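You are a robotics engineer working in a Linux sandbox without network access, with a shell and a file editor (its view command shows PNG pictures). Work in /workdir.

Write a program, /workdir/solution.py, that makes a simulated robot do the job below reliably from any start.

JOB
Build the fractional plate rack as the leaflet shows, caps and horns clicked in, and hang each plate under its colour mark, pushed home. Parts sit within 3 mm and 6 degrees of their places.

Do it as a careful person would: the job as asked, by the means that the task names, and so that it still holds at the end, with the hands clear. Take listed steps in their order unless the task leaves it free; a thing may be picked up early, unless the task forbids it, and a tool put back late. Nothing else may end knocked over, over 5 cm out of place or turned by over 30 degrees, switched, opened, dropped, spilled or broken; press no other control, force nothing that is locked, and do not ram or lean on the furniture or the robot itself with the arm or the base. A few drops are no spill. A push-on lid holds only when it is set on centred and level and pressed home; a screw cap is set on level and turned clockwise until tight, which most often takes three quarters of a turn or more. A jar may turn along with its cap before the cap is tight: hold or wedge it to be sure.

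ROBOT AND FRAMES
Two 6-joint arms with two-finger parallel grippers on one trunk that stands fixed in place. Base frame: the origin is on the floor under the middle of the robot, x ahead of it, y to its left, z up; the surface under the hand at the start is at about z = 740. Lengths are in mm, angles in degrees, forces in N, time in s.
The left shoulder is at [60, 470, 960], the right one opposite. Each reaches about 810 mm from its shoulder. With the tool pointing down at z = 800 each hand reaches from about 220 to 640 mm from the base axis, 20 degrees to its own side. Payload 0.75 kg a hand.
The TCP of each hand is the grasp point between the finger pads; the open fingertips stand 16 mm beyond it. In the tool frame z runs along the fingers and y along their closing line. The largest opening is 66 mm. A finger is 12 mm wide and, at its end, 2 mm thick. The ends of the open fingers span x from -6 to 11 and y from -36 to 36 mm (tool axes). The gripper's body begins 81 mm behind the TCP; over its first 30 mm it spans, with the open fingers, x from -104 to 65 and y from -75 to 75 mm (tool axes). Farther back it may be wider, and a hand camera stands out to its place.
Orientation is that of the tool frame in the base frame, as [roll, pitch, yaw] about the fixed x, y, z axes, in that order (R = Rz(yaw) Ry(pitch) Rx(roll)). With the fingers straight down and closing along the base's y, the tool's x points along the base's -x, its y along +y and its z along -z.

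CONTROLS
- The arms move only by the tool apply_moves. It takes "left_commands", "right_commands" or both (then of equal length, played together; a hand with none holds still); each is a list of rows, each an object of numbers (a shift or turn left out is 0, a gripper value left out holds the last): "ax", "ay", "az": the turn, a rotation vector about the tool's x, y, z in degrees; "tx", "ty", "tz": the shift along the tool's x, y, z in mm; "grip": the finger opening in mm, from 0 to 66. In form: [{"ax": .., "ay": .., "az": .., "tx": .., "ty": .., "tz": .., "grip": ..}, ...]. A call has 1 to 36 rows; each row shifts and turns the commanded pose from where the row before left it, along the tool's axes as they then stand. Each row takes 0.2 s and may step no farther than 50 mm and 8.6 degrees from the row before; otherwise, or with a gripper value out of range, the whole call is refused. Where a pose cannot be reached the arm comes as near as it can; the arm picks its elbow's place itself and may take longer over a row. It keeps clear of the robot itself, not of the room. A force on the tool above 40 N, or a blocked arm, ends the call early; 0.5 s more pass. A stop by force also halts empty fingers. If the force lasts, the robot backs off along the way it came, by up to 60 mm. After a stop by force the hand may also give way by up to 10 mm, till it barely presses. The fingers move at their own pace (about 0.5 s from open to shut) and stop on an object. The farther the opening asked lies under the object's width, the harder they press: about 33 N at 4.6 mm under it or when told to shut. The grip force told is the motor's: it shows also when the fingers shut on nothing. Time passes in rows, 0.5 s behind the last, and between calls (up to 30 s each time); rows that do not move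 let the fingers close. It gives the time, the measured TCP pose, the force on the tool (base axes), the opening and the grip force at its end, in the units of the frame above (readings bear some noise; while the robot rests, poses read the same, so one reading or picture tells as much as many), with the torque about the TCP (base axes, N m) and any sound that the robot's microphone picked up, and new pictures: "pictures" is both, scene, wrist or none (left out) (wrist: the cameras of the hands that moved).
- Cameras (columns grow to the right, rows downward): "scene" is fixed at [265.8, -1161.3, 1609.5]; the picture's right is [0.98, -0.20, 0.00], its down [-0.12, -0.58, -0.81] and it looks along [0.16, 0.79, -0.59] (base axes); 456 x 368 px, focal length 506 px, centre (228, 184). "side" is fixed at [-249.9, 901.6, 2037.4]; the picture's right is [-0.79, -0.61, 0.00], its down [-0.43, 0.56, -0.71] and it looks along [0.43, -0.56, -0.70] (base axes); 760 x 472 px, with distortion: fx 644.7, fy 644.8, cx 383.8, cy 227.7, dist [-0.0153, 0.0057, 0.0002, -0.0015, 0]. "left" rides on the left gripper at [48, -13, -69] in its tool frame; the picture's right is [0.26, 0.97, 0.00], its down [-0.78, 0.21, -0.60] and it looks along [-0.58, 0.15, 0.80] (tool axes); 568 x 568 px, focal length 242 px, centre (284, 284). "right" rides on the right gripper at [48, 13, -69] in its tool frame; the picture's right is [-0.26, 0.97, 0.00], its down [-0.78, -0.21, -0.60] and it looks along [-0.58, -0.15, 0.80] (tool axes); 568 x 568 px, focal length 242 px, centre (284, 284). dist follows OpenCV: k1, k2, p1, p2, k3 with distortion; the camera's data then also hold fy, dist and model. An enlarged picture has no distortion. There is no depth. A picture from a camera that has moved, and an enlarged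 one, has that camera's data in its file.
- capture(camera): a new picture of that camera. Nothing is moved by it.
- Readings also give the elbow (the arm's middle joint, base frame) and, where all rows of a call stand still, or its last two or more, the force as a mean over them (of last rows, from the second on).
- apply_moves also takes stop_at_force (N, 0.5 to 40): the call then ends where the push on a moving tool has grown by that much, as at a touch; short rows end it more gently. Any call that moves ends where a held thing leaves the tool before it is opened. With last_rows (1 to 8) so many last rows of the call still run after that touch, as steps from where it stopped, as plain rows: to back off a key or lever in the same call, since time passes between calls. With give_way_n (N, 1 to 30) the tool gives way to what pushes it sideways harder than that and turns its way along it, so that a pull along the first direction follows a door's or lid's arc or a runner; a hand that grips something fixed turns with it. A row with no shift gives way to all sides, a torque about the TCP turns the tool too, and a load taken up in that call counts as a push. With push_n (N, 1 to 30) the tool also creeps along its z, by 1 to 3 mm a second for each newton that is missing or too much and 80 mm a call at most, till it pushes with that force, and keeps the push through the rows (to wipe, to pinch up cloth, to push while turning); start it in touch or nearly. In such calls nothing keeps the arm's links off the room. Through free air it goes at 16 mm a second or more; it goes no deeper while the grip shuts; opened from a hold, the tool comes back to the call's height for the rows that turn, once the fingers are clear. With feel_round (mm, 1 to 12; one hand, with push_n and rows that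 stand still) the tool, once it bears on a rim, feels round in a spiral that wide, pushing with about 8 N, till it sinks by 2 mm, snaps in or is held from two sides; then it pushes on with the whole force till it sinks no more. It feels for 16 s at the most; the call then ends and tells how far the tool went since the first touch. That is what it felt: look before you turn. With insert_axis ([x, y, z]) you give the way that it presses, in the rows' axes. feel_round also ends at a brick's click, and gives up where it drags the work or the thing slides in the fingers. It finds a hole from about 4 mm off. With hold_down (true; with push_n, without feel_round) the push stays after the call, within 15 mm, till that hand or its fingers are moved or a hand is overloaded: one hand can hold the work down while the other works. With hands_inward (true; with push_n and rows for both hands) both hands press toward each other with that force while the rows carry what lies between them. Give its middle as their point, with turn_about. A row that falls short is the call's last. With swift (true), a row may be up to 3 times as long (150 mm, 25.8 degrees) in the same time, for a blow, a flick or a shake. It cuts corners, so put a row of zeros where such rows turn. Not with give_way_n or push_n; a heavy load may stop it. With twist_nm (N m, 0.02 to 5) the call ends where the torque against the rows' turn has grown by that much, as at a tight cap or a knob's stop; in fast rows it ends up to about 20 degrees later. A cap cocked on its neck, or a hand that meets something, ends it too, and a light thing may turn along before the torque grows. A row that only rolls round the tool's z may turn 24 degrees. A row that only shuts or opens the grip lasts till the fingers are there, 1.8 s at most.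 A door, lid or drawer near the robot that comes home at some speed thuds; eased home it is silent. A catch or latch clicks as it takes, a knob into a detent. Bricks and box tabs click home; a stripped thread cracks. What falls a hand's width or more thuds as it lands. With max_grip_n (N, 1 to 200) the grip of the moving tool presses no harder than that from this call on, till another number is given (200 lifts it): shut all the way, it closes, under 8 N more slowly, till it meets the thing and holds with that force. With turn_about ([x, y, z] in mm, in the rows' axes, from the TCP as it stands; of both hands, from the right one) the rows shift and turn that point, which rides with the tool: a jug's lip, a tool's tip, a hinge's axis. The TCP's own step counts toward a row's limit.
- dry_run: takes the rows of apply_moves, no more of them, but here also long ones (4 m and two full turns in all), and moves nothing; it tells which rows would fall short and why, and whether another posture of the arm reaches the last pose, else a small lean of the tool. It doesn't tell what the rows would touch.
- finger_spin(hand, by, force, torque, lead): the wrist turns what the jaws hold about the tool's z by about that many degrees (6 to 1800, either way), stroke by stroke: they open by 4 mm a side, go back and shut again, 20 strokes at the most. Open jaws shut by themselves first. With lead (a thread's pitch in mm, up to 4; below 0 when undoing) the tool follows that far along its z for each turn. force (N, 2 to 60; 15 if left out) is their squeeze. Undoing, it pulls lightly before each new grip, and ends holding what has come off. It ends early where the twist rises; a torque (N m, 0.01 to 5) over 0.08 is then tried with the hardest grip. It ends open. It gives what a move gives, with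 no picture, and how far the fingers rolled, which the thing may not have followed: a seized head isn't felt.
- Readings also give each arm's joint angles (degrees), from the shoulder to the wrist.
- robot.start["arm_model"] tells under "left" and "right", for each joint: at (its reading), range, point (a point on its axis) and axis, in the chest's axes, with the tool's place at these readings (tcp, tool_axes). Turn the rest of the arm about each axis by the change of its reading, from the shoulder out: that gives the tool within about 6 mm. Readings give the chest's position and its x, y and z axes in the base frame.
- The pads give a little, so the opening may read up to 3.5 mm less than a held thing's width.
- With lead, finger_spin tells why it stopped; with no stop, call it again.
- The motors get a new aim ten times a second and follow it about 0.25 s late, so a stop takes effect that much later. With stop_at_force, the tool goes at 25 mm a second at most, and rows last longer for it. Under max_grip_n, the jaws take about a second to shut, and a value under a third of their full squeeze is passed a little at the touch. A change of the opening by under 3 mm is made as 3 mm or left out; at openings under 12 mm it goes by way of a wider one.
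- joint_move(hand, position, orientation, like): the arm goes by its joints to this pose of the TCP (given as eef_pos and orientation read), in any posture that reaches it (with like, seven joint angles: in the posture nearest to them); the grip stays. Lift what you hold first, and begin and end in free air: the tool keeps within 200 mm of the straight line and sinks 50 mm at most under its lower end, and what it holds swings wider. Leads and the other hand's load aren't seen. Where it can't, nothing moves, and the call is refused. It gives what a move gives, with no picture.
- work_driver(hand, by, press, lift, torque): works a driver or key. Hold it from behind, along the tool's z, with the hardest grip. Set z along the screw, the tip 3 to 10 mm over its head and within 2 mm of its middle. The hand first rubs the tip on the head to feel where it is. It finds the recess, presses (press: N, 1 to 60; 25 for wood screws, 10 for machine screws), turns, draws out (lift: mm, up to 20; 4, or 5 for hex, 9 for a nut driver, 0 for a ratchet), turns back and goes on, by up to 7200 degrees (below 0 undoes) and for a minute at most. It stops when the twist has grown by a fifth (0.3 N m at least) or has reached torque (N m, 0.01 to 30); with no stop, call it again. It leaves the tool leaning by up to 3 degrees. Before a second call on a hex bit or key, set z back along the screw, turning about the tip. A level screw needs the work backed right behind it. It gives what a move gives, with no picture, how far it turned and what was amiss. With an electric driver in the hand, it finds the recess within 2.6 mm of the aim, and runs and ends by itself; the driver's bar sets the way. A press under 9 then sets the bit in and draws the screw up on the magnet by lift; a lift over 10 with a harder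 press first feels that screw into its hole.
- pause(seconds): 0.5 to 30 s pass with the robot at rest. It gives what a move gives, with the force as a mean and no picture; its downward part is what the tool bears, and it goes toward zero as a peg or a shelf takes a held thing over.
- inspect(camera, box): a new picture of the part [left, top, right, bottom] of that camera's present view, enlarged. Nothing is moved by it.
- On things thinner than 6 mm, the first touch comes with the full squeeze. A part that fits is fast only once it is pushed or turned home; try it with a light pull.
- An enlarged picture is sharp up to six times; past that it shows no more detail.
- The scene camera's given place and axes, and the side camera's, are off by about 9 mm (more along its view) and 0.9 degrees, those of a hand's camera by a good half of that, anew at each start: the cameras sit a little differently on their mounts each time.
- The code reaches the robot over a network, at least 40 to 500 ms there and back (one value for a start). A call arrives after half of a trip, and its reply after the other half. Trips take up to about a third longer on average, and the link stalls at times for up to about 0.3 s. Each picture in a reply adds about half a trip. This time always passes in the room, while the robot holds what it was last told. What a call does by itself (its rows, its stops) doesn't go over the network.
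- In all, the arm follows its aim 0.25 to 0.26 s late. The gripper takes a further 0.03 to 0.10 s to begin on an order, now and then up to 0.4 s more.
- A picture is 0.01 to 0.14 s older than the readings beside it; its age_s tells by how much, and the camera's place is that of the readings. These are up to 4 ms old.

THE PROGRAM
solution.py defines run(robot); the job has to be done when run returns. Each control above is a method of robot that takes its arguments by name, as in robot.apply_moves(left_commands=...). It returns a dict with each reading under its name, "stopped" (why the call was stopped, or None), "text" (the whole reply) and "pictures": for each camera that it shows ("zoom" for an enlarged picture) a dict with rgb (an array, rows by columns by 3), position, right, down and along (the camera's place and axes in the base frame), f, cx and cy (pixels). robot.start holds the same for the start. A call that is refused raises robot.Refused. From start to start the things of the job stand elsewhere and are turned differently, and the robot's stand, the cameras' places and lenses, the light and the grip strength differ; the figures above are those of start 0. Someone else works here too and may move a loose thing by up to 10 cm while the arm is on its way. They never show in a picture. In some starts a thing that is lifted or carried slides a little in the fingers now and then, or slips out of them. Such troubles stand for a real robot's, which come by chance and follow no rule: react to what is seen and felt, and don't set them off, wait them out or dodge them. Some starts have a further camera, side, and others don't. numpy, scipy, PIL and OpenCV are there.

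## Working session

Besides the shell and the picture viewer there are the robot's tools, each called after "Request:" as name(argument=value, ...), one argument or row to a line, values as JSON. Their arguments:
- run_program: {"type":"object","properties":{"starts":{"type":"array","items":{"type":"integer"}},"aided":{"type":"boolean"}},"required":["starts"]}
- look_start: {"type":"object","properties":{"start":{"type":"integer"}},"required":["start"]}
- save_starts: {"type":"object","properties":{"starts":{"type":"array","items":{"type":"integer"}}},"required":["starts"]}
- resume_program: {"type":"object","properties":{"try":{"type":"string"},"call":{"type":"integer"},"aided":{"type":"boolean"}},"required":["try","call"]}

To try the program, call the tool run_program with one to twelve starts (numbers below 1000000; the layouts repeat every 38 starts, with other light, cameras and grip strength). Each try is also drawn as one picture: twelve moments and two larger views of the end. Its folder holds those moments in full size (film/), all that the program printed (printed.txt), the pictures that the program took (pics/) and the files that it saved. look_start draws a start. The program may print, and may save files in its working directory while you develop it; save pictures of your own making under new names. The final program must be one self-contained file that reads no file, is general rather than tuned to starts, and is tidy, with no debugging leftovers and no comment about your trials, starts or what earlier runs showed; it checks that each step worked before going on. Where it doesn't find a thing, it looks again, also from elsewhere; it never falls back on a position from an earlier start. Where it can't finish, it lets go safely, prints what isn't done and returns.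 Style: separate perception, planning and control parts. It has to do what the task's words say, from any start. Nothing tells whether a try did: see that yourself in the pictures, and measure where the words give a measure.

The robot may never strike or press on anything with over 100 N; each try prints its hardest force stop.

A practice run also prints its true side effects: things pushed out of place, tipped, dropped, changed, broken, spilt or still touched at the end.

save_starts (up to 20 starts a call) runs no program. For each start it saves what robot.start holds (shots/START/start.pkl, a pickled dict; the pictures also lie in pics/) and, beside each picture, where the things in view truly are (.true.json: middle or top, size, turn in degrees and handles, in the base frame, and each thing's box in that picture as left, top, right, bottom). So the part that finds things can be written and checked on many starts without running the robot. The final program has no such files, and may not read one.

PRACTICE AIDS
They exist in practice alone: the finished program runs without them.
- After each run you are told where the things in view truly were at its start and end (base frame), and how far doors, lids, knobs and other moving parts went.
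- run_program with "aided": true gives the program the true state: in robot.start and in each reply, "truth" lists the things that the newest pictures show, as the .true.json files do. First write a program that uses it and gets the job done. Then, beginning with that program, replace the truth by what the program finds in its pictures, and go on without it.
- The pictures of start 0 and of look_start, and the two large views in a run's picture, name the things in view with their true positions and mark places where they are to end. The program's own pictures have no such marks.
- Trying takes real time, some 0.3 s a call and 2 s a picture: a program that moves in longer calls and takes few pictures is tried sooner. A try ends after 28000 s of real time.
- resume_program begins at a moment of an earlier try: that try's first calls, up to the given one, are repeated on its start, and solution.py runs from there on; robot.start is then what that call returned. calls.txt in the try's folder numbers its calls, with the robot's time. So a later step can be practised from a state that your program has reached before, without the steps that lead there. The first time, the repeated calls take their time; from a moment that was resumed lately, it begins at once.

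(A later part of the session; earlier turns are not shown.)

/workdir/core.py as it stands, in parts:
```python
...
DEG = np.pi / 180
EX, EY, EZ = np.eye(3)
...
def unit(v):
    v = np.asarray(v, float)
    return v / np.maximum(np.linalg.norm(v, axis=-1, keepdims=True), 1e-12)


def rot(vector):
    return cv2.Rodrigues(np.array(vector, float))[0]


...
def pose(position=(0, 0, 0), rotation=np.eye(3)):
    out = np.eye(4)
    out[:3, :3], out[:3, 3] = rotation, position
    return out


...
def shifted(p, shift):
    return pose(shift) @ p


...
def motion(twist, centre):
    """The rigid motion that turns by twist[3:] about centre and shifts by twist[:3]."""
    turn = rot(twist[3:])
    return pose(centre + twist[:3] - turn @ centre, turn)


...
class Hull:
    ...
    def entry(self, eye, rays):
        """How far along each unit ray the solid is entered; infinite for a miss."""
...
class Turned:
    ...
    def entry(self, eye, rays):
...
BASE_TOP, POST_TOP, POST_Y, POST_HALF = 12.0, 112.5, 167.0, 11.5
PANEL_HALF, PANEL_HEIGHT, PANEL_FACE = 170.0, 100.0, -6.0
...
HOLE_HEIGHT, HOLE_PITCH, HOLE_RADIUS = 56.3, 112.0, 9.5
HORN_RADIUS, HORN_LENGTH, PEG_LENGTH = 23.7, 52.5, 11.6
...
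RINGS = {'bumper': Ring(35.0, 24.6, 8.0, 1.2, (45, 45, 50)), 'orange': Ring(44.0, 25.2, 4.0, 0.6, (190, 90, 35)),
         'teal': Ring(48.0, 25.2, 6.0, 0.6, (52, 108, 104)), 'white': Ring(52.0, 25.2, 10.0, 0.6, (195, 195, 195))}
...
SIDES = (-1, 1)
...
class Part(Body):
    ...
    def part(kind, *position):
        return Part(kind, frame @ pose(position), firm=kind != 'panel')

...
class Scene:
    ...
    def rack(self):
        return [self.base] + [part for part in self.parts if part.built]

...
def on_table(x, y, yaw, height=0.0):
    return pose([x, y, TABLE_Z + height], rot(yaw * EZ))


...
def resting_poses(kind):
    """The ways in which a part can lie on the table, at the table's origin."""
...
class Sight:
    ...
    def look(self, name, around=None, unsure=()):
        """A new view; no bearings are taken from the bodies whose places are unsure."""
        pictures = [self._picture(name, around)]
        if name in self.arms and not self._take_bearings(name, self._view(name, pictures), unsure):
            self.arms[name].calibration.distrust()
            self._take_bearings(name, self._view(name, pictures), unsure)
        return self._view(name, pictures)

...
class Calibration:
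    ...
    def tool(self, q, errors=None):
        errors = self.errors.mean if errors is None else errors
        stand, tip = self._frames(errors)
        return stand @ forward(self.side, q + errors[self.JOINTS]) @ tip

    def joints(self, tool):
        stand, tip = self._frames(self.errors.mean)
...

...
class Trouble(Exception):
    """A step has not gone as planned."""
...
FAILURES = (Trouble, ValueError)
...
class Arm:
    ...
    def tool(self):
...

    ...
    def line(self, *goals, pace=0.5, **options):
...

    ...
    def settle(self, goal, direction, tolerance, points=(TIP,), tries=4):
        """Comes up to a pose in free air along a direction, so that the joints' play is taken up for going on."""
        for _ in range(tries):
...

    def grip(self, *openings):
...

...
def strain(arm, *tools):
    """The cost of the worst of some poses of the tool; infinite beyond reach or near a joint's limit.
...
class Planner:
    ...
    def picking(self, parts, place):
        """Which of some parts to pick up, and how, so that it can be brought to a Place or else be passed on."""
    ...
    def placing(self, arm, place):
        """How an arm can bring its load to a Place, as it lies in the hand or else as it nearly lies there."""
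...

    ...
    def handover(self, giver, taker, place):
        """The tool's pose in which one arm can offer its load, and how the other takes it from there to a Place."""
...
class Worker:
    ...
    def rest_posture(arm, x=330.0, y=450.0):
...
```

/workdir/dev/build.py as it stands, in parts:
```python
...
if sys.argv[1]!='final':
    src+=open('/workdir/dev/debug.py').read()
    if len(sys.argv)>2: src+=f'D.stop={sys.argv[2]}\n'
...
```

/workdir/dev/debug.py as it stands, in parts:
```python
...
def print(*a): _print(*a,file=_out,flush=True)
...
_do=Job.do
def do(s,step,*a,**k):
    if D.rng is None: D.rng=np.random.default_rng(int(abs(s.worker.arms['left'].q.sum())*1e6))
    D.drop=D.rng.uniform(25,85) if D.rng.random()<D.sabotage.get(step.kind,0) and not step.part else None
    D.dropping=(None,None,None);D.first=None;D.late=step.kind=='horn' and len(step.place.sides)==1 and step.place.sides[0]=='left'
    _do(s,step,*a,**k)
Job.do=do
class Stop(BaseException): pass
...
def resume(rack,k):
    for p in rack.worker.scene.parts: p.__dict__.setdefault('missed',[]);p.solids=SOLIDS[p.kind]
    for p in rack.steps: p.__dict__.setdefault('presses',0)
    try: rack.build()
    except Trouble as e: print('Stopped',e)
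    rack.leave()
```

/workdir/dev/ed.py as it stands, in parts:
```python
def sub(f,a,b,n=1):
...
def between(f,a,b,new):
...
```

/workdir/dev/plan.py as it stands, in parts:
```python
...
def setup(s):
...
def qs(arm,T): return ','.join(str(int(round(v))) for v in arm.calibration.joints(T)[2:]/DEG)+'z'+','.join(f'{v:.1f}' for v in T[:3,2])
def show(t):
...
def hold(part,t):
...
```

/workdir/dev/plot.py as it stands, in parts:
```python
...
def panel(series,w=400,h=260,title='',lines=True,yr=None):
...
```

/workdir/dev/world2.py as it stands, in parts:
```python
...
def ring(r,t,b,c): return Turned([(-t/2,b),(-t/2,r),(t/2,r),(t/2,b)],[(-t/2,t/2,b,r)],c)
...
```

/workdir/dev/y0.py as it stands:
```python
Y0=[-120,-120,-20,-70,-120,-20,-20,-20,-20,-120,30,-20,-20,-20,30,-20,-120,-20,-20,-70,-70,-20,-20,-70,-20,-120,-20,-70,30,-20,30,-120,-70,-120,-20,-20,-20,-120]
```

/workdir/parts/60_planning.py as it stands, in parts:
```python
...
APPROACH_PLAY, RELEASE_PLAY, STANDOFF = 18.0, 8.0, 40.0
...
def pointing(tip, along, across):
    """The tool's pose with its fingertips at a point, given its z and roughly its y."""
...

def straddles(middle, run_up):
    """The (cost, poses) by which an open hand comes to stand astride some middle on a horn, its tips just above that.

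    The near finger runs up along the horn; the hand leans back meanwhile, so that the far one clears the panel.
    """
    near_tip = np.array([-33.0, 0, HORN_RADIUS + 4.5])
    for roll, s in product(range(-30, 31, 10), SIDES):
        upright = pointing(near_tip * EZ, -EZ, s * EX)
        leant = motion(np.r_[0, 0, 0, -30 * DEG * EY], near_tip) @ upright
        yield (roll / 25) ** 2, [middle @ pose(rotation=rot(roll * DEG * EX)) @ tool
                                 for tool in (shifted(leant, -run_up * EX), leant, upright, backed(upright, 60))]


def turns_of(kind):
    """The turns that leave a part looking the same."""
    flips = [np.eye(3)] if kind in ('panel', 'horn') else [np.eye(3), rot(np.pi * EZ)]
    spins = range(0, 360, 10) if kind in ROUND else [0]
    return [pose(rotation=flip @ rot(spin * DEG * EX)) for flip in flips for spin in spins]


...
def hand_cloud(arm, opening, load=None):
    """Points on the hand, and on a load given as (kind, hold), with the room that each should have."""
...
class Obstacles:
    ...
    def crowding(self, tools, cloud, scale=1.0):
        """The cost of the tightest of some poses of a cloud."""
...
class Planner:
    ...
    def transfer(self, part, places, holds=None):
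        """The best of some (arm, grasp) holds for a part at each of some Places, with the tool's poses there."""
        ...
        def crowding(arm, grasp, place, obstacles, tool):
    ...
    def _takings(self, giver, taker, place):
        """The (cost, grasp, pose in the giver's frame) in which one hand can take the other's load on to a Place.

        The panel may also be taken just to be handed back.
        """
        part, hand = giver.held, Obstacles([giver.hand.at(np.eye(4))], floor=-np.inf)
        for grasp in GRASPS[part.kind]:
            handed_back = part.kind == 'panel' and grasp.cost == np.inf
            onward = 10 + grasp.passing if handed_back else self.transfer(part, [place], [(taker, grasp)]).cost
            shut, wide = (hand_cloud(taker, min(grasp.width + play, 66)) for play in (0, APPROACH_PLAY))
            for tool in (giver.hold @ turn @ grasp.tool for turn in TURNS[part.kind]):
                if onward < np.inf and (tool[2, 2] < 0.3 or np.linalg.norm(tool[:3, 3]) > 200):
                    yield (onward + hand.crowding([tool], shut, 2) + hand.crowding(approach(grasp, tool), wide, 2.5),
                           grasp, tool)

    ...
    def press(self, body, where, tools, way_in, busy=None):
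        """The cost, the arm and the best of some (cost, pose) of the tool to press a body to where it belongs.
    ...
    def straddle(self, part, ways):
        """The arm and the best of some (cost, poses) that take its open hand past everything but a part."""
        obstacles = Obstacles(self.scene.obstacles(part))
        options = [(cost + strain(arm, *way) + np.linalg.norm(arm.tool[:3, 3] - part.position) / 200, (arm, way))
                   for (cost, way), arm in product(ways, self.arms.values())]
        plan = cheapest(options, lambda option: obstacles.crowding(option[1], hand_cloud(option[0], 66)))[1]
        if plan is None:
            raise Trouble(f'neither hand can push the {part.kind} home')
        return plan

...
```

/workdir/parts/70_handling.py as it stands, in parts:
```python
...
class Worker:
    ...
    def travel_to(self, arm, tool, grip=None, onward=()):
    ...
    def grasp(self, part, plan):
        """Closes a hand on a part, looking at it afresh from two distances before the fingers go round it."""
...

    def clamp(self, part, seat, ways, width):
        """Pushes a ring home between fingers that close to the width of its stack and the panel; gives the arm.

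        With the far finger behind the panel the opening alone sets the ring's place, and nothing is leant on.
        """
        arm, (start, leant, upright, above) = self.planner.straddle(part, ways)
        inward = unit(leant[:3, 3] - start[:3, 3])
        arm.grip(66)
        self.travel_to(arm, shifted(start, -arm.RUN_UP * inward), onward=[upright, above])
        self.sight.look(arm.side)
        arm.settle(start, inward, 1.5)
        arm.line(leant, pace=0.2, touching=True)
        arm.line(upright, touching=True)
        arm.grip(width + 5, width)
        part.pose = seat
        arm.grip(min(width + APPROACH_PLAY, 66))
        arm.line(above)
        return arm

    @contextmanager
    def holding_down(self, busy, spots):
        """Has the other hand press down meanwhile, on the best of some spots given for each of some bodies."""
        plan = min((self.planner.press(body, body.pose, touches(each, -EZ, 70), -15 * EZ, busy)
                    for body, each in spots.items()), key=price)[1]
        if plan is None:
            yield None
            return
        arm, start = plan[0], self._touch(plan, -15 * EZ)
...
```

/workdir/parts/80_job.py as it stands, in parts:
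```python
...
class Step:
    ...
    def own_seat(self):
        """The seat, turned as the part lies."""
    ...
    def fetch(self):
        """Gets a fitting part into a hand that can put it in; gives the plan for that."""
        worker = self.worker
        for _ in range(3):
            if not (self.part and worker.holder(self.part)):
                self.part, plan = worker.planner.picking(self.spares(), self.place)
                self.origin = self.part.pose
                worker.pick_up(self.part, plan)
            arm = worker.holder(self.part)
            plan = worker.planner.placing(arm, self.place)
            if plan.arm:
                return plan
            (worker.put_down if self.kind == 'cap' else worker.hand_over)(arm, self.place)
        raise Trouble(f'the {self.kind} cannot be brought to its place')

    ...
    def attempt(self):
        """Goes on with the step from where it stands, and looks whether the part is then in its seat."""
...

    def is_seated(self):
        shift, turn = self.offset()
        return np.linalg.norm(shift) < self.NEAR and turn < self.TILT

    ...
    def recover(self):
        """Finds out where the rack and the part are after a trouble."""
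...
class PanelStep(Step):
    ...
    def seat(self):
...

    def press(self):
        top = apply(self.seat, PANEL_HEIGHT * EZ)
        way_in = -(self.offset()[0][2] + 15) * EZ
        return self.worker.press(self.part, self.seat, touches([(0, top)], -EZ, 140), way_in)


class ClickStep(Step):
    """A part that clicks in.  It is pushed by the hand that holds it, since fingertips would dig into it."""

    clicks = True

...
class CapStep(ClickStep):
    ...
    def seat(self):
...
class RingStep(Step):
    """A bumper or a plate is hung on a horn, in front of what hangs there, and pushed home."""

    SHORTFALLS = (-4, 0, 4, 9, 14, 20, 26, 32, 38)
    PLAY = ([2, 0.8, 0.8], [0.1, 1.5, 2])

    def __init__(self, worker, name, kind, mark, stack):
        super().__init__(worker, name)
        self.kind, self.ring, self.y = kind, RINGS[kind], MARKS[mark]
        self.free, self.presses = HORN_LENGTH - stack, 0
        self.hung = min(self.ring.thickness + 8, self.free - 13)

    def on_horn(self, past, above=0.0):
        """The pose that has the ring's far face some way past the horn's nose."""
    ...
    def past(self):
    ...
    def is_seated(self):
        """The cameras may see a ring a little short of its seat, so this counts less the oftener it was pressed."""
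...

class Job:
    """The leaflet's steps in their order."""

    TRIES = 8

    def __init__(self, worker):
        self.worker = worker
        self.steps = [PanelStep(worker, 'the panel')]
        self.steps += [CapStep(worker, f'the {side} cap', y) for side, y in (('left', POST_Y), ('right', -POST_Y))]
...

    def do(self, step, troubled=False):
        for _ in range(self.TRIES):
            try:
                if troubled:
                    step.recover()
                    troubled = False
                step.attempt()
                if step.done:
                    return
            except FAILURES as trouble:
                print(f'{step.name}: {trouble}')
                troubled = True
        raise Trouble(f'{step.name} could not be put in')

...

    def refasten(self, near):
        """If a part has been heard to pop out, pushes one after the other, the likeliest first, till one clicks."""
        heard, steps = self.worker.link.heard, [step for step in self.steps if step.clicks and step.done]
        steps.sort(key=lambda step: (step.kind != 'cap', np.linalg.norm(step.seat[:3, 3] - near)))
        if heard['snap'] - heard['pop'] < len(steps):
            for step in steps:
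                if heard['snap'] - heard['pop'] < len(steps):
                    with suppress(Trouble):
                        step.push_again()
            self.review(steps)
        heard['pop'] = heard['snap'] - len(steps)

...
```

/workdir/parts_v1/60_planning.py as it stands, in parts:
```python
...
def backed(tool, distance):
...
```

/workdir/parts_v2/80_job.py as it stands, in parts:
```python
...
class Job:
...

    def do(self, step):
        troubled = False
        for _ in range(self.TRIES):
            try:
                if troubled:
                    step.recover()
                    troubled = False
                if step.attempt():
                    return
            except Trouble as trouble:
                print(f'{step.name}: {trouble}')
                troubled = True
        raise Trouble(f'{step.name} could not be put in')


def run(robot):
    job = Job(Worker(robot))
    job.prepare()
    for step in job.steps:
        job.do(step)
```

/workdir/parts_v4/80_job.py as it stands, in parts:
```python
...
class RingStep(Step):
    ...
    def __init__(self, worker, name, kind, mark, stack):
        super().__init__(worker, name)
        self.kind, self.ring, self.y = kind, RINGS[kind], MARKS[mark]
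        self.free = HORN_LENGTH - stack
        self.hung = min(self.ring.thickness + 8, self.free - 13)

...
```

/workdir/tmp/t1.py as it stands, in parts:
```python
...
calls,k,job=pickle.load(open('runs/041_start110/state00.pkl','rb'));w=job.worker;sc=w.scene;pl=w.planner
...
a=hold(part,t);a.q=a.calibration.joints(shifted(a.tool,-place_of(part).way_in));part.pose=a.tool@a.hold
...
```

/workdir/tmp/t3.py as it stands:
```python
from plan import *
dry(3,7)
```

```bash
cd /workdir && cat > tmp/e1.py <<'EOF'
from ed import *
between('parts/60_planning.py','def straddles(','def turns_of(','''def straddles(middle, run_up):
    """The (cost, poses) by which an open hand comes to stand astride some middle on a horn, its tips just above that.

    The hand comes down some way before it and runs up along the horn.
    Where that way is long, the hand leans back meanwhile, so that the far finger clears the panel.
    """
    near_tip = np.array([-33.0, 0, HORN_RADIUS + 5])
    for lean, roll, s in product((0, 30), range(-30, 31, 10), SIDES):
        upright = pointing(near_tip * EZ, -EZ, s * EX)
        leant = motion(np.r_[0, 0, 0, -lean * DEG * EY], near_tip) @ upright
        way = (shifted(leant, [-run_up, 0, 45]), shifted(leant, -run_up * EX), leant, upright, backed(upright, 60))
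        yield lean / 10 + (roll / 25) ** 2, [middle @ pose(rotation=rot(roll * DEG * EX)) @ tool for tool in way]


''')
sub('parts/60_planning.py','''        The panel may also be taken just to be handed back.
''','''        At a price, the load may also be taken just to be handed back.
''')
sub('parts/60_planning.py','''            handed_back = part.kind == 'panel' and grasp.cost == np.inf
            onward = 10 + grasp.passing if handed_back else self.transfer(part, [place], [(taker, grasp)]).cost
''','''            onward = min(self.transfer(part, [place], [(taker, grasp)]).cost, 20 + grasp.passing)
''')
sub('parts/60_planning.py','''                if onward < np.inf and (tool[2, 2] < 0.3 or np.linalg.norm(tool[:3, 3]) > 200):''','''                if tool[2, 2] < 0.3 or np.linalg.norm(tool[:3, 3]) > 200:''')
sub('parts/60_planning.py','''obstacles.crowding(option[1], hand_cloud(option[0], 66)))[1]''','''obstacles.crowding(option[1], hand_cloud(option[0], 66), 1.5))[1]''')
between('parts/70_handling.py','    def clamp(','    @contextmanager','''    def clamp(self, part, seat, ways, width):
        """Pushes a ring home between fingers that close on its stack and the panel; gives the arm.

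        With the far finger behind the panel nothing is leant on, and the opening tells whether all rings are home.
        """
        arm, (entry, start, *onward, above) = self.planner.straddle(part, ways)
        down = unit(start[:3, 3] - entry[:3, 3])
        self.travel_to(arm, entry, 66, [start, *onward, above])
        self.sight.look(arm.side)
        arm.settle(shifted(entry, 15 * down), down, 1.5)
        arm.line(start, pace=0.25)
        arm.line(*onward, pace=0.2, touching=True)
        arm.grip(width + 5, width - 3)
        part.pose, excess = seat, arm.opening - width
        arm.grip(min(width + APPROACH_PLAY, 66))
        arm.line(above)
        if abs(excess) > 1.2:
            raise Trouble(f'the stack is {abs(excess):.1f} mm too {"thick" if excess > 0 else "thin"}')
        return arm

''')
sub('parts/80_job.py','''    SHORTFALLS = (-4, 0, 4, 9, 14, 20, 26, 32, 38)
''','''    NEAR, TILT, SHORTFALLS = 5.0, 6 * DEG, (-4, 0, 4, 9, 14, 20, 26, 32, 38)
''')
sub('parts/80_job.py','self.free, self.presses = HORN_LENGTH - stack, 0','self.free = HORN_LENGTH - stack')
between('parts/80_job.py','''    def is_seated(self):
        """The cameras may see''','class Job:','''    def press(self):
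        """The hand stands a little toward the robot, so that it is the panel that its fingers meet first."""
        width = HORN_LENGTH - self.free + self.ring.thickness - 2 * PANEL_FACE
        middle = -PANEL_FACE - width / 2 - 2
        near_tip = PANEL_FACE - HORN_LENGTH + self.past() - self.ring.thickness - 4.5
        ways = straddles(self.frame @ pose([middle, self.y, BASE_TOP + HOLE_HEIGHT]), max(middle - 33 - near_tip, 0))
        return self.worker.clamp(self.part, self.own_seat(), ways, width)


''')
between('parts/80_job.py','    def do(self, step','    def refasten(','''    def do(self, step):
        """Carries a step out, taking it up anew after each trouble; true if there was none."""
        troubled = False
        for tries in range(self.TRIES):
            try:
                if troubled:
                    step.recover()
                    troubled = False
                step.attempt()
                if step.done:
                    return tries == 0
            except FAILURES as trouble:
                print(f'{step.name}: {trouble}')
                troubled = True
        raise Trouble(f'{step.name} could not be put in')

    def review(self, steps):
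        """Checks some finished steps once more, and puts back what has left its seat; true if nothing had."""
        for step in steps:
            step.part.built = step.part.firm = False
            step.arm, step.short = self.worker.arms['right' if step.seat[1, 3] > 0 else 'left'], step.kind in RINGS
        return all([self.do(step) for step in steps])

''')
EOF
./py tmp/e1.py; grep -n "def sub\|def between" -A8 dev/ed.py | head -30; sed -n '/def refasten/,/def leave/p' parts/80_job.py
```

```text
1:def sub(f,a,b,n=1):
2-    f='/workdir/'+f;s=open(f).read();assert a in s,(f,a);open(f,'w').write(s.replace(a,b) if n==0 else s.replace(a,b,n))
3:def between(f,a,b,new):
4-    f='/workdir/'+f;s=open(f).read();i=s.index(a);j=s.index(b,i) if b else len(s);open(f,'w').write(s[:i]+new+s[j:])
    def refasten(self, near):
        """If a part has been heard to pop out, pushes one after the other, the likeliest first, till one clicks."""
        heard, steps = self.worker.link.heard, [step for step in self.steps if step.clicks and step.done]
        steps.sort(key=lambda step: (step.kind != 'cap', np.linalg.norm(step.seat[:3, 3] - near)))
        if heard['snap'] - heard['pop'] < len(steps):
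            for step in steps:
                if heard['snap'] - heard['pop'] < len(steps):
                    with suppress(Trouble):
                        step.push_again()
            self.review(steps)
        heard['pop'] = heard['snap'] - len(steps)

    def build(self):
        for step in self.steps:
            if not step.done:
                self.do(step)
                self.refasten(step.seat[:3, 3])
        self.review(self.outermost)

    def leave(self):
```

```bash
cd /workdir && cat > tmp/e2.py <<'EOF'
from ed import *
between('parts/80_job.py','    def review(','    def refasten(','''    def review(self, steps):
        """Checks some finished steps once more, and puts back what has left its seat; true if nothing had."""
        sound = True
        for step in steps:
            step.part.built = step.part.firm = False
            step.arm, step.short = self.worker.arms['right' if step.seat[1, 3] > 0 else 'left'], step.kind in RINGS
            sound &= self.do(step)
        return sound

''')
sub('parts/80_job.py','''        self.review(self.outermost)
''','''        for _ in range(3):
            if self.review(self.outermost):
                break
''')
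sub('dev/debug.py','''    _do(s,step,*a,**k)
''','''    return _do(s,step,*a,**k)
''')
sub('dev/debug.py','''    for p in rack.steps: p.__dict__.setdefault('presses',0)
''','')
EOF
./py tmp/e2.py; ./py dev/build.py dev 19; cat > tmp/t4.py <<'EOF'
from plan import *
for s in (3,10,0,2):
    w=setup(s);pl=w.planner;job=Job(w);print('start',s,Y0[s])
    used=set()
    for k,st in enumerate(job.steps):
        part=[p for p in w.scene.parts if p.kind==st.kind and not p.built][0];st.part=part
        if st.kind in RINGS and k in (6,7,8,9,12,13,16,17,18):
            txt=''
            for past in (st.hung+1,st.hung-2,st.hung-6,st.free):
                part.pose=st.on_horn(past);got=[];w.clamp=lambda part,seat,ways,width:got.append(pl.straddle(part,ways))
                try: st.press();a,way=got[0];txt+=f' | {a.side[0]} '+qs(a,way[1])+f' run{np.linalg.norm(way[2][:3,3]-way[1][:3,3]):.0f} s{strain(a,*way):.1f}'
                except Trouble as e: txt+=' NONE'
            print(k,txt,flush=True)
        part.pose=st.seat;part.built=True
EOF
time ./py tmp/t4.py
```

```text
start 3 -70
6  | l 64,-18,60,57z0.0,-0.3,-0.9 run15 s0.2 | l 65,-18,59,57z0.0,-0.3,-0.9 run18 s0.2 | l 92,27,26,13z0.5,-0.3,-0.8 run22 s0.6 | l 59,-17,62,57z0.0,-0.3,-0.9 run0 s0.2
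7  | r 60,8,69,-51z0.0,0.2,-1.0 run15 s0.5 | r 61,8,68,-51z0.0,0.2,-1.0 run18 s0.5 | r 89,-30,37,-16z0.5,0.2,-0.9 run22 s0.5 | r 54,8,71,-52z0.0,0.2,-1.0 run0 s0.5
8  | r 76,0,68,-55z0.0,0.0,-1.0 run15 s0.0 | r 77,0,67,-54z0.0,0.0,-1.0 run18 s0.0 | r 104,-36,38,-19z0.5,0.0,-0.9 run22 s0.2 | r 72,0,70,-55z0.0,0.0,-1.0 run0 s0.0
9  | l 64,-18,60,57z0.0,-0.3,-0.9 run13 s0.1 | l 65,-18,59,57z0.0,-0.3,-0.9 run16 s0.1 | l 92,27,26,13z0.5,-0.3,-0.8 run20 s0.6 | l 60,-17,62,57z0.0,-0.3,-0.9 run0 s0.1
12  | l 64,-18,60,57z0.0,-0.3,-0.9 run7 s0.1 | l 65,-18,59,57z0.0,-0.3,-0.9 run10 s0.1 | l 92,27,26,13z0.5,-0.3,-0.8 run14 s0.6 | l 62,-17,61,57z0.0,-0.3,-0.9 run0 s0.1
13  | r 60,8,69,-51z0.0,0.2,-1.0 run12 s0.4 | r 61,8,68,-51z0.0,0.2,-1.0 run15 s0.4 | r 89,-30,37,-16z0.5,0.2,-0.9 run19 s0.4 | r 55,8,71,-52z0.0,0.2,-1.0 run0 s0.4
16  | r 60,8,68,-51z0.0,0.2,-1.0 run4 s0.3 | r 61,8,68,-51z0.0,0.2,-1.0 run6 s0.3 | r 89,-30,37,-16z0.5,0.2,-0.9 run10 s0.3 | r 59,8,69,-51z0.0,0.2,-1.0 run0 s0.3
17  | r 76,0,68,-55z0.0,0.0,-1.0 run10 s0.0 | r 77,0,67,-54z0.0,0.0,-1.0 run13 s0.0 | r 104,-36,38,-19z0.5,0.0,-0.9 run17 s0.2 | r 73,0,69,-55z0.0,0.0,-1.0 run0 s0.0
18  | r 76,0,68,-55z0.0,0.0,-1.0 run5 s0.0 | r 77,0,67,-54z0.0,0.0,-1.0 run8 s0.0 | r 104,-36,38,-19z0.5,0.0,-0.9 run12 s0.2 | r 75,0,68,-55z0.0,0.0,-1.0 run0 s0.0
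start 10 30
6  | l 67,0,72,51z0.0,0.0,-1.0 run15 s0.2 | l 68,0,71,51z0.0,0.0,-1.0 run18 s0.2 | l 96,34,42,18z0.5,0.0,-0.9 run22 s0.2 | l 63,0,74,52z0.0,0.0,-1.0 run0 s0.2
7  | l 61,-17,61,55z0.0,-0.3,-0.9 run15 s0.3 | l 62,-17,60,55z0.0,-0.3,-0.9 run18 s0.3 | l 90,27,28,13z0.5,-0.3,-0.8 run22 s0.5 | l 55,-17,64,56z0.0,-0.3,-0.9 run0 s0.3
8  | r 63,8,67,-52z0.0,0.2,-1.0 run15 s0.3 | r 64,8,67,-52z0.0,0.2,-1.0 run18 s0.3 | r 92,-30,36,-16z0.5,0.2,-0.9 run22 s0.3 | r 58,8,70,-53z0.0,0.2,-1.0 run0 s0.3
9  | l 67,0,72,51z0.0,0.0,-1.0 run13 s0.2 | l 68,0,71,51z0.0,0.0,-1.0 run16 s0.2 | l 96,34,42,18z0.5,0.0,-0.9 run20 s0.2 | l 63,0,74,52z0.0,0.0,-1.0 run0 s0.2
12  | l 67,0,72,51z0.0,0.0,-1.0 run7 s0.1 | l 68,0,71,51z0.0,0.0,-1.0 run10 s0.1 | l 96,34,42,18z0.5,0.0,-0.9 run14 s0.1 | l 65,0,73,51z0.0,0.0,-1.0 run0 s0.1
13  | l 61,-17,61,55z0.0,-0.3,-0.9 run12 s0.3 | l 62,-17,60,55z0.0,-0.3,-0.9 run15 s0.3 | l 90,27,28,13z0.5,-0.3,-0.8 run19 s0.5 | l 56,-17,63,56z0.0,-0.3,-0.9 run0 s0.3
16  | l 61,-17,61,55z0.0,-0.3,-0.9 run4 s0.1 | l 62,-17,60,55z0.0,-0.3,-0.9 run6 s0.1 | l 90,27,28,13z0.5,-0.3,-0.8 run10 s0.5 | l 60,-17,61,55z0.0,-0.3,-0.9 run0 s0.1
17  | r 63,8,67,-52z0.0,0.2,-1.0 run10 s0.2 | r 64,8,67,-52z0.0,0.2,-1.0 run13 s0.2 | r 92,-30,36,-16z0.5,0.2,-0.9 run17 s0.2 | r 60,8,69,-53z0.0,0.2,-1.0 run0 s0.2
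18  | r 63,8,67,-52z0.0,0.2,-1.0 run5 s0.1 | r 64,8,67,-52z0.0,0.2,-1.0 run8 s0.1 | r 92,-30,36,-16z0.5,0.2,-0.9 run12 s0.1 | r 61,8,68,-53z0.0,0.2,-1.0 run0 s0.1
start 0 -120
6  | r 54,16,64,-53z0.0,0.3,-0.9 run15 s0.8 | r 55,16,63,-52z0.0,0.3,-0.9 run18 s0.8 | r 84,-26,30,-12z0.5,0.3,-0.8 run22 s0.8 | r 47,16,67,-53z0.0,0.3,-0.9 run0 s0.8
7  | r 72,9,63,-56z0.0,0.2,-1.0 run15 s0.0 | r 73,9,63,-56z0.0,0.2,-1.0 run18 s0.0 | r 100,-31,31,-17z0.5,0.2,-0.9 run22 s0.2 | r 68,9,65,-57z0.0,0.2,-1.0 run0 s0.0
8  | r 85,0,64,-59z0.0,0.0,-1.0 run15 s0.0 | r 86,0,63,-59z0.0,0.0,-1.0 run18 s0.0 | r 112,-37,32,-22z0.5,0.0,-0.9 run22 s0.2 | r 81,0,65,-60z0.0,0.0,-1.0 run0 s0.0
9  | r 54,16,64,-53z0.0,0.3,-0.9 run13 s0.8 | r 55,16,63,-52z0.0,0.3,-0.9 run16 s0.8 | r 84,-26,30,-12z0.5,0.3,-0.8 run20 s0.8 | r 48,16,66,-53z0.0,0.3,-0.9 run0 s0.8
12  | r 54,16,64,-53z0.0,0.3,-0.9 run7 s0.6 | r 55,16,63,-52z0.0,0.3,-0.9 run10 s0.6 | r 84,-26,30,-12z0.5,0.3,-0.8 run14 s0.6 | r 51,16,65,-53z0.0,0.3,-0.9 run0 s0.6
13  | r 72,9,63,-56z0.0,0.2,-1.0 run12 s0.0 | r 73,9,63,-56z0.0,0.2,-1.0 run15 s0.0 | r 100,-31,31,-17z0.5,0.2,-0.9 run19 s0.2 | r 69,9,65,-57z0.0,0.2,-1.0 run0 s0.0
16  | r 73,9,63,-56z0.0,0.2,-1.0 run4 s0.0 | r 73,9,63,-56z0.0,0.2,-1.0 run6 s0.0 | r 91,-33,45,-18z0.5,0.0,-0.9 run10 s0.3 | r 72,9,64,-56z0.0,0.2,-1.0 run0 s0.0
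17  | r 85,0,64,-59z0.0,0.0,-1.0 run10 s0.0 | r 86,0,63,-59z0.0,0.0,-1.0 run13 s0.0 | r 112,-37,32,-22z0.5,0.0,-0.9 run17 s0.2 | r 83,0,65,-60z0.0,0.0,-1.0 run0 s0.0
18  | r 85,0,64,-59z0.0,0.0,-1.0 run5 s0.0 | r 86,0,63,-59z0.0,0.0,-1.0 run8 s0.0 | r 112,-37,32,-22z0.5,0.0,-0.9 run12 s0.2 | r 84,0,64,-60z0.0,0.0,-1.0 run0 s0.0
start 2 -20
6  | l 66,-8,66,53z0.0,-0.2,-1.0 run15 s0.2 | l 67,-8,65,53z0.0,-0.2,-1.0 run18 s0.2 | l 94,30,34,16z0.5,-0.2,-0.9 run22 s0.2 | l 61,-8,68,54z0.0,-0.2,-1.0 run0 s0.2
7  | r 58,17,62,-54z0.0,0.3,-0.9 run15 s0.5 | r 59,17,62,-54z0.0,0.3,-0.9 run18 s0.5 | r 87,-26,29,-13z0.5,0.3,-0.8 run22 s0.5 | r 52,17,65,-54z0.0,0.3,-0.9 run0 s0.5
8  | r 75,9,62,-58z0.0,0.2,-1.0 run15 s0.1 | r 76,9,62,-58z0.0,0.2,-1.0 run18 s0.1 | r 94,-34,43,-18z0.5,0.0,-0.9 run22 s0.4 | r 71,9,64,-58z0.0,0.2,-1.0 run0 s0.1
9  | l 66,-8,66,53z0.0,-0.2,-1.0 run13 s0.1 | l 67,-8,65,53z0.0,-0.2,-1.0 run16 s0.1 | l 94,30,34,16z0.5,-0.2,-0.9 run20 s0.1 | l 61,-8,68,54z0.0,-0.2,-1.0 run0 s0.1
12  | l 66,-8,66,53z0.0,-0.2,-1.0 run7 s0.1 | l 67,-8,65,53z0.0,-0.2,-1.0 run10 s0.1 | l 94,30,34,16z0.5,-0.2,-0.9 run14 s0.1 | l 63,-8,67,54z0.0,-0.2,-1.0 run0 s0.1
13  | r 58,17,62,-54z0.0,0.3,-0.9 run12 s0.4 | r 59,17,62,-54z0.0,0.3,-0.9 run15 s0.4 | r 87,-26,29,-13z0.5,0.3,-0.8 run19 s0.4 | r 53,17,64,-54z0.0,0.3,-0.9 run0 s0.4
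16  | r 58,17,62,-54z0.0,0.3,-0.9 run4 s0.2 | r 59,17,61,-54z0.0,0.3,-0.9 run6 s0.2 | r 87,-26,29,-12z0.5,0.3,-0.8 run10 s0.4 | r 57,17,63,-54z0.0,0.3,-0.9 run0 s0.2
17  | r 75,9,62,-58z0.0,0.2,-1.0 run10 s0.1 | r 76,9,62,-58z0.0,0.2,-1.0 run13 s0.1 | r 94,-34,43,-18z0.5,0.0,-0.9 run17 s0.3 | r 72,9,64,-58z0.0,0.2,-1.0 run0 s0.1
18  | r 65,0,73,-50z0.0,0.0,-1.0 run5 s0.2 | r 66,0,72,-50z0.0,0.0,-1.0 run8 s0.2 | r 94,-34,43,-18z0.5,0.0,-0.9 run12 s0.2 | r 63,0,74,-50z0.0,0.0,-1.0 run0 s0.2
real	0m4.279s
user	0m4.155s
sys	0m0.051s
```

```bash
cd /workdir && cat > tmp/t5.py <<'EOF'
from plan import *
rng=np.random.default_rng(int(sys.argv[1]))
def chain(w,st,part):
    pl=w.planner;txt=''
    part,t=pl.picking([part],st.place);txt+=show(t);a=hold(part,t)
    for _ in range(3):
        t=pl.placing(a,st.place)
        if t.arm: a.held=None;return txt+' > '+show(t)
        T,t=pl.handover(a,a.twin,st.place);txt+=' HAND '+show(t);a.held=None;a.q=a.calibration.joints(T);part.pose=T@a.hold
        b=hold(part,t);a.q=w.rest_posture(a);a=b
    return txt+' NONE (loop)'
cases=[(27,8,337,-217)]+[(int(rng.choice([0,2,3,10])),int(rng.choice([3,4,5,6,7,8,9,13,17])),rng.uniform(250,370),rng.uniform(-420,400)) for _ in range(int(sys.argv[2]))]
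for s,k,x,y in cases:
    w=setup(s);job=Job(w)
    for st in job.steps[:k]:
        free=[p for p in w.scene.parts if p.kind==st.kind and not p.built]
        if free: free[0].pose=st.seat;free[0].built=True
    st=job.steps[k];part=[p for p in w.scene.parts if p.kind==st.kind and not p.built][0]
    rests=resting_poses(st.kind);part.pose=on_table(x,y,rng.uniform(0,6.28))@rests[rng.integers(len(rests))]
    t0=time.time()
    try: txt=chain(w,st,part)
    except Trouble as e: txt='NONE '+str(e)
    print(s,k,st.kind,round(x),round(y),txt,f'{time.time()-t0:.0f}s',flush=True)
EOF
time ./py tmp/t5.py 0 24; ./py tmp/t1.py | head -3
```

```text
27 8 bumper 337 -217 8.4 r w10 114,17,47,41z-0.2,0.1,-1.0 HAND 20.5 l w8 90,-19,41,-31z0.2,-0.6,-0.8 HAND 1.0 r w8 80,69,75,69z-0.4,0.8,-0.4 > 0.0 r w8 83,0,65,-53z-0.0,0.0,-1.0 5s
10 8 bumper 282 -386 8.4 r w10 134,3,40,5z-0.3,-0.0,-1.0 HAND 0.9 l w8 90,-19,41,-31z0.2,-0.6,-0.8 > 0.3 l w8 59,-39,46,66z-0.0,-0.6,-0.8 3s
0 3 horn 348 328 0.4 l w47 125,13,40,-43z0.0,0.2,-1.0 HAND 3.1 r w47 66,86,92,-70z-0.6,0.8,-0.0 > 1.8 r w47 126,-108,51,-37z0.9,-0.1,-0.5 4s
3 8 bumper 338 26 8.6 l w10 81,-18,56,-74z-0.2,-0.1,-1.0 HAND 0.6 r w8 90,19,41,31z0.2,0.6,-0.8 > 0.0 r w8 83,0,65,-53z0.0,-0.0,-1.0 4s
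3 17 white 348 -418 8.4 r w27 122,1,47,3z-0.3,0.0,-1.0 HAND 20.5 l w10 68,-62,82,14z-0.5,-0.7,-0.5 HAND 3.7 r w10 91,-70,61,33z0.9,0.1,-0.5 > 0.0 r w10 83,0,65,-53z-0.0,-0.0,-1.0 5s
2 13 teal 254 178 8.4 l w23 119,-15,45,-35z-0.3,-0.0,-1.0 HAND 0.7 r w6 73,60,74,-25z-0.4,0.8,-0.5 > 0.2 r w6 63,16,60,-52z0.0,0.3,-0.9 3s
10 4 horn 354 24 2.7 l w47 95,55,35,-61z0.6,-0.1,-0.8 98,39,36,-78z0.5,0.0,-0.9 > 2.3 l w47 98,39,36,-78z0.5,0.0,-0.9 1s
0 5 horn 301 -397 2.2 r w47 144,65,48,44z0.1,0.7,-0.7 100,-61,37,-78z0.6,0.0,-0.8 > 1.7 r w47 100,-61,37,-78z0.6,0.0,-0.8 1s
0 4 horn 330 111 2.3 r w47 62,-48,44,99z0.6,0.2,-0.8 69,-47,50,88z0.6,0.0,-0.8 > 1.6 r w47 69,-47,50,88z0.6,0.0,-0.8 1s
2 8 bumper 296 398 8.7 l w10 133,4,41,7z-0.2,0.2,-1.0 HAND 0.6 r w8 74,60,74,0z-0.4,0.7,-0.5 > 0.0 r w8 72,0,69,-48z0.0,-0.0,-1.0 3s
10 17 white 332 113 8.5 l w27 103,-19,49,-60z-0.2,-0.1,-1.0 HAND 0.7 r w10 73,60,74,-25z-0.4,0.8,-0.5 > 0.2 r w10 78,19,55,-60z-0.0,0.3,-0.9 3s
10 9 orange 297 -309 8.4 r w19 126,7,44,14z-0.3,-0.0,-1.0 HAND 0.5 l w4 77,-61,73,27z-0.4,-0.8,-0.5 > 0.0 l w4 75,0,68,49z-0.0,0.0,-1.0 3s
3 9 orange 313 -166 8.5 r w19 113,19,45,50z-0.2,0.1,-1.0 HAND 0.6 l w4 77,-61,73,27z-0.4,-0.8,-0.5 > 0.1 l w4 72,-18,56,56z0.0,-0.3,-0.9 3s
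2 7 bumper 357 346 9.1 l w10 124,29,31,75z0.2,0.2,-1.0 HAND 0.6 r w8 90,19,41,31z0.2,0.6,-0.8 > 0.1 r w8 66,17,58,-53z0.0,0.3,-0.9 3s
3 6 bumper 319 -156 8.4 r w10 90,12,60,39z-0.3,-0.0,-1.0 HAND 0.7 l w8 74,-60,75,0z-0.4,-0.7,-0.5 > 0.1 l w8 72,-18,56,56z0.0,-0.3,-0.9 3s
3 8 bumper 291 -99 8.4 r w10 95,13,57,39z-0.3,-0.0,-1.0 HAND 20.5 l w8 90,-19,41,-31z0.2,-0.6,-0.8 HAND 1.0 r w8 80,69,75,69z-0.4,0.8,-0.4 > 0.0 r w8 83,0,65,-53z0.0,0.0,-1.0 5s
2 17 white 277 91 8.4 l w27 96,-13,57,-37z-0.3,0.0,-1.0 HAND 0.6 r w10 68,62,82,-14z-0.5,0.7,-0.5 > 0.0 r w10 72,0,70,-48z-0.0,-0.0,-1.0 3s
0 3 horn 350 225 0.5 l w47 118,22,30,-21z0.2,0.0,-1.0 HAND 3.6 r w47 92,2,33,-55z0.3,0.5,-0.8 > 1.8 r w47 126,-108,51,-37z0.9,-0.1,-0.5 4s
2 5 horn 355 -372 3.8 r w47 145,-95,42,14z0.6,-0.3,-0.7 82,-53,37,-78z0.6,0.1,-0.8 > 1.6 r w47 82,-53,37,-78z0.6,0.1,-0.8 1s
3 6 bumper 268 -51 8.4 r w10 88,14,60,45z-0.3,-0.0,-1.0 HAND 0.6 l w8 90,-19,41,-31z0.2,-0.6,-0.8 > 0.1 l w8 72,-18,56,56z0.0,-0.3,-0.9 3s
10 13 teal 278 -377 8.4 r w23 137,7,39,10z-0.3,0.0,-1.0 HAND 0.7 l w6 72,-60,74,25z-0.4,-0.8,-0.5 > 0.2 l w6 66,-17,59,53z-0.0,-0.3,-0.9 3s
3 6 bumper 274 -346 8.4 r w10 134,6,40,11z-0.3,-0.0,-1.0 HAND 0.6 l w8 90,-19,41,-31z0.2,-0.6,-0.8 > 0.1 l w8 72,-18,56,56z-0.0,-0.3,-0.9 3s
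3 8 bumper 286 131 8.4 l w10 91,-14,59,-44z-0.3,0.0,-1.0 HAND 0.6 r w8 74,60,74,0z-0.4,0.7,-0.5 > 0.0 r w8 83,0,65,-53z-0.0,-0.0,-1.0 3s
10 4 horn 363 -121 0.0 r w47 92,-12,47,-18z0.2,-0.0,-1.0 HAND 3.1 l w47 94,-35,33,43z0.2,-0.7,-0.7 > 1.4 l w47 108,92,52,51z0.9,0.1,-0.5 5s
3 3 horn 325 340 0.4 l w47 123,-1,49,44z-0.2,0.1,-1.0 HAND 3.2 r w47 81,67,66,-66z-0.3,0.8,-0.5 > 1.5 r w47 116,-98,51,-45z0.9,-0.1,-0.5 4s
13.5 l w49 44,21,33,-36z0.6,-0.2,-0.7
[-38.18  63.98  35.15  17.74  41.84 -32.37]
1.7 r w12 77,68,72,-31z-0.4,0.8,-0.4
real	1m19.277s
user	1m19.134s
sys	0m0.112s
```

```bash
cd /workdir && ./py tmp/t3.py && ./py dev/build.py dev 19 && tail -3 solution.py | cut -c1-100
```

```text
  3 0 panel 3.6 r w12 37,26,65,-68z0.1,0.5,-0.9 80,31,45,-73z0.1,0.5,-0.9 0s
  3 1 cap 5.7 l w30 44,-15,24,20z0.2,-0.7,-0.7 85,-56,50,97z0.0,-0.7,-0.7 1s
  3 2 cap 0.5 r w30 140,7,34,16z-0.2,-0.0,-1.0 73,-9,76,-55z-0.0,-0.2,-1.0 0s
  3 3 horn 3.2 r w47 87,-12,34,28z0.3,0.0,-0.9 97,-21,39,55z0.3,0.0,-0.9 BRACE 7.9 [  4. -15. 114.] 51,-36,39,-28z0.2,-0.7,-0.7 gap50 4s
  3 4 horn 0.0 r w47 68,0,63,0z0.0,0.0,-1.0 HANDOVER 95,59,40,64z0.0,0.8,-0.6 [376. -16. 950.] > 2.8 l w47 97,-57,39,-25z0.0,-0.8,-0.6 > 1.6 l w47 77,74,64,-99z0.9,0.2,-0.5 BRACE 5.5 [  3. 137. 115.] 42,41,54,-21z0.0,0.7,-0.7 gap28 9s
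  3 5 horn 3.3 r w47 96,-7,29,16z0.3,0.0,-0.9 83,-13,39,59z0.3,0.2,-0.9 BRACE 3.7 [  3.  75. 113.] 66,-49,49,-8z0.0,-0.7,-0.7 gap57 3s
  3 6 bumper 0.3 r w8 117,25,51,60z0.0,0.3,-0.9 60,26,53,-57z0.0,0.5,-0.9 CLAMP l 65,-17,64,57z0.0,-0.3,-0.9 64,-18,60,57z0.0,-0.3,-0.9 59,-17,62,57z0.0,-0.3,-0.9 59,-17,62,57z0.0,-0.3,-0.9 60,-17,68,57z0.0,-0.3,-0.9 1s
D.stop=19
D.sabotage={}
D.states=[]
```

Request:
run_program(
  starts=[250,255],
  aided=true,
)

```text
start 250: the program ran to its end; ended at 1296 s after 716 calls; force stops 0; side effects: none; picture: runs/057_start250/film.png
truly, at the start (base frame, mm): plywood back panel middle [595.0, -20.0, 796.0], turned -90.0 degrees; rubber bumper middle [415.0, -412.0, 779.0], turned -90.0 degrees; orange eighth-kilo plate middle [415.0, 243.0, 788.0], turned -90.0 degrees; orange eighth-kilo plate middle [487.0, 243.0, 788.0], turned -90.0 degrees; orange eighth-kilo plate middle [451.0, 363.0, 788.0], turned -90.0 degrees; orange eighth-kilo plate middle [523.0, 363.0, 788.0], turned -90.0 degrees; rubber bumper middle [451.0, -412.0, 779.0], turned -90.0 degrees; teal quarter-kilo plate middle [451.0, 242.0, 792.0], turned -90.0 degrees; teal quarter-kilo plate middle [559.0, 242.0, 792.0], turned -90.0 degrees; teal quarter-kilo plate middle [415.0, 362.0, 792.0], turned -90.0 degrees; teal quarter-kilo plate middle [559.0, 362.0, 792.0], turned -90.0 degrees; rubber bumper middle [487.0, -411.0, 779.0], turned -90.0 degrees; white half-kilo plate middle [523.0, 242.0, 796.0], turned -90.0 degrees; white half-kilo plate middle [487.0, 362.0, 796.0], turned -90.0 degrees; channel cap middle [337.0, 3.0, 747.0], turned 16.0 degrees; channel cap middle [567.0, -545.0, 747.0], turned -80.0 degrees
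truly, at the end (base frame, mm): plywood back panel middle [490.0, -20.0, 802.0], turned -90.0 degrees; rubber bumper middle [480.0, 92.0, 807.0], turned -89.0 degrees; orange eighth-kilo plate middle [474.0, 92.0, 806.0], turned -90.0 degrees; orange eighth-kilo plate middle [470.0, 92.0, 806.0], turned -90.0 degrees; orange eighth-kilo plate middle [466.0, 92.0, 806.0], turned -90.0 degrees; orange eighth-kilo plate middle [462.0, 92.0, 806.0], turned -90.0 degrees; rubber bumper middle [480.0, -20.0, 807.0], turned -90.0 degrees; teal quarter-kilo plate middle [473.0, -20.0, 806.0], turned -90.0 degrees; teal quarter-kilo plate middle [461.0, -20.0, 806.0], turned -90.0 degrees; teal quarter-kilo plate middle [467.0, -20.0, 806.0], turned -90.0 degrees; teal quarter-kilo plate middle [454.0, -20.0, 806.0], turned -90.0 degrees; rubber bumper middle [480.0, -132.0, 807.0], turned -90.0 degrees; white half-kilo plate middle [471.0, -132.0, 806.0], turned -90.0 degrees; white half-kilo plate middle [461.0, -132.0, 806.0], turned -91.0 degrees; channel cap middle [490.0, 147.0, 850.0], turned -90.0 degrees; channel cap middle [490.0, -187.0, 850.0], turned 90.0 degrees

start 255: the program ran to its end; ended at 1173 s after 728 calls; force stops 0; side effects: none; picture: runs/057_start255/film.png
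truly, at the start (base frame, mm): plywood back panel middle [558.0, -70.0, 790.0], turned -92.0 degrees; rubber bumper middle [415.0, -462.0, 779.0], turned -90.0 degrees; orange eighth-kilo plate middle [415.0, 193.0, 788.0], turned -90.0 degrees; orange eighth-kilo plate middle [487.0, 193.0, 788.0], turned -90.0 degrees; orange eighth-kilo plate middle [451.0, 313.0, 788.0], turned -90.0 degrees; orange eighth-kilo plate middle [523.0, 313.0, 788.0], turned -90.0 degrees; rubber bumper middle [451.0, -462.0, 779.0], turned -90.0 degrees; teal quarter-kilo plate middle [451.0, 192.0, 792.0], turned -90.0 degrees; teal quarter-kilo plate middle [559.0, 192.0, 792.0], turned -90.0 degrees; teal quarter-kilo plate middle [415.0, 312.0, 792.0], turned -90.0 degrees; teal quarter-kilo plate middle [559.0, 312.0, 792.0], turned -90.0 degrees; rubber bumper middle [487.0, -462.0, 779.0], turned -90.0 degrees; white half-kilo plate middle [523.0, 192.0, 796.0], turned -90.0 degrees; white half-kilo plate middle [487.0, 312.0, 796.0], turned -90.0 degrees; channel cap middle [341.0, -28.0, 747.0], turned 128.0 degrees; channel cap middle [670.0, -249.0, 747.0], turned 106.0 degrees
truly, at the end (base frame, mm): plywood back panel middle [490.0, -70.0, 802.0], turned -90.0 degrees; rubber bumper middle [480.0, 42.0, 807.0], turned 91.0 degrees; orange eighth-kilo plate middle [474.0, 42.0, 806.0], turned -90.0 degrees; orange eighth-kilo plate middle [470.0, 42.0, 806.0], turned -90.0 degrees; orange eighth-kilo plate middle [466.0, 42.0, 806.0], turned -90.0 degrees; orange eighth-kilo plate middle [462.0, 42.0, 806.0], turned -90.0 degrees; rubber bumper middle [480.0, -70.0, 807.0], turned 90.0 degrees; teal quarter-kilo plate middle [473.0, -70.0, 806.0], turned -90.0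 degrees; teal quarter-kilo plate middle [461.0, -70.0, 806.0], turned -90.0 degrees; teal quarter-kilo plate middle [467.0, -70.0, 806.0], turned -91.0 degrees; teal quarter-kilo plate middle [455.0, -70.0, 806.0], turned -90.0 degrees; rubber bumper middle [480.0, -182.0, 807.0], turned 90.0 degrees; white half-kilo plate middle [461.0, -182.0, 806.0], turned 92.0 degrees; white half-kilo plate middle [471.0, -182.0, 806.0], turned -81.0 degrees; channel cap middle [490.0, 97.0, 850.0], turned 89.0 degrees; channel cap middle [490.0, -237.0, 850.0], turned 90.0 degrees
```

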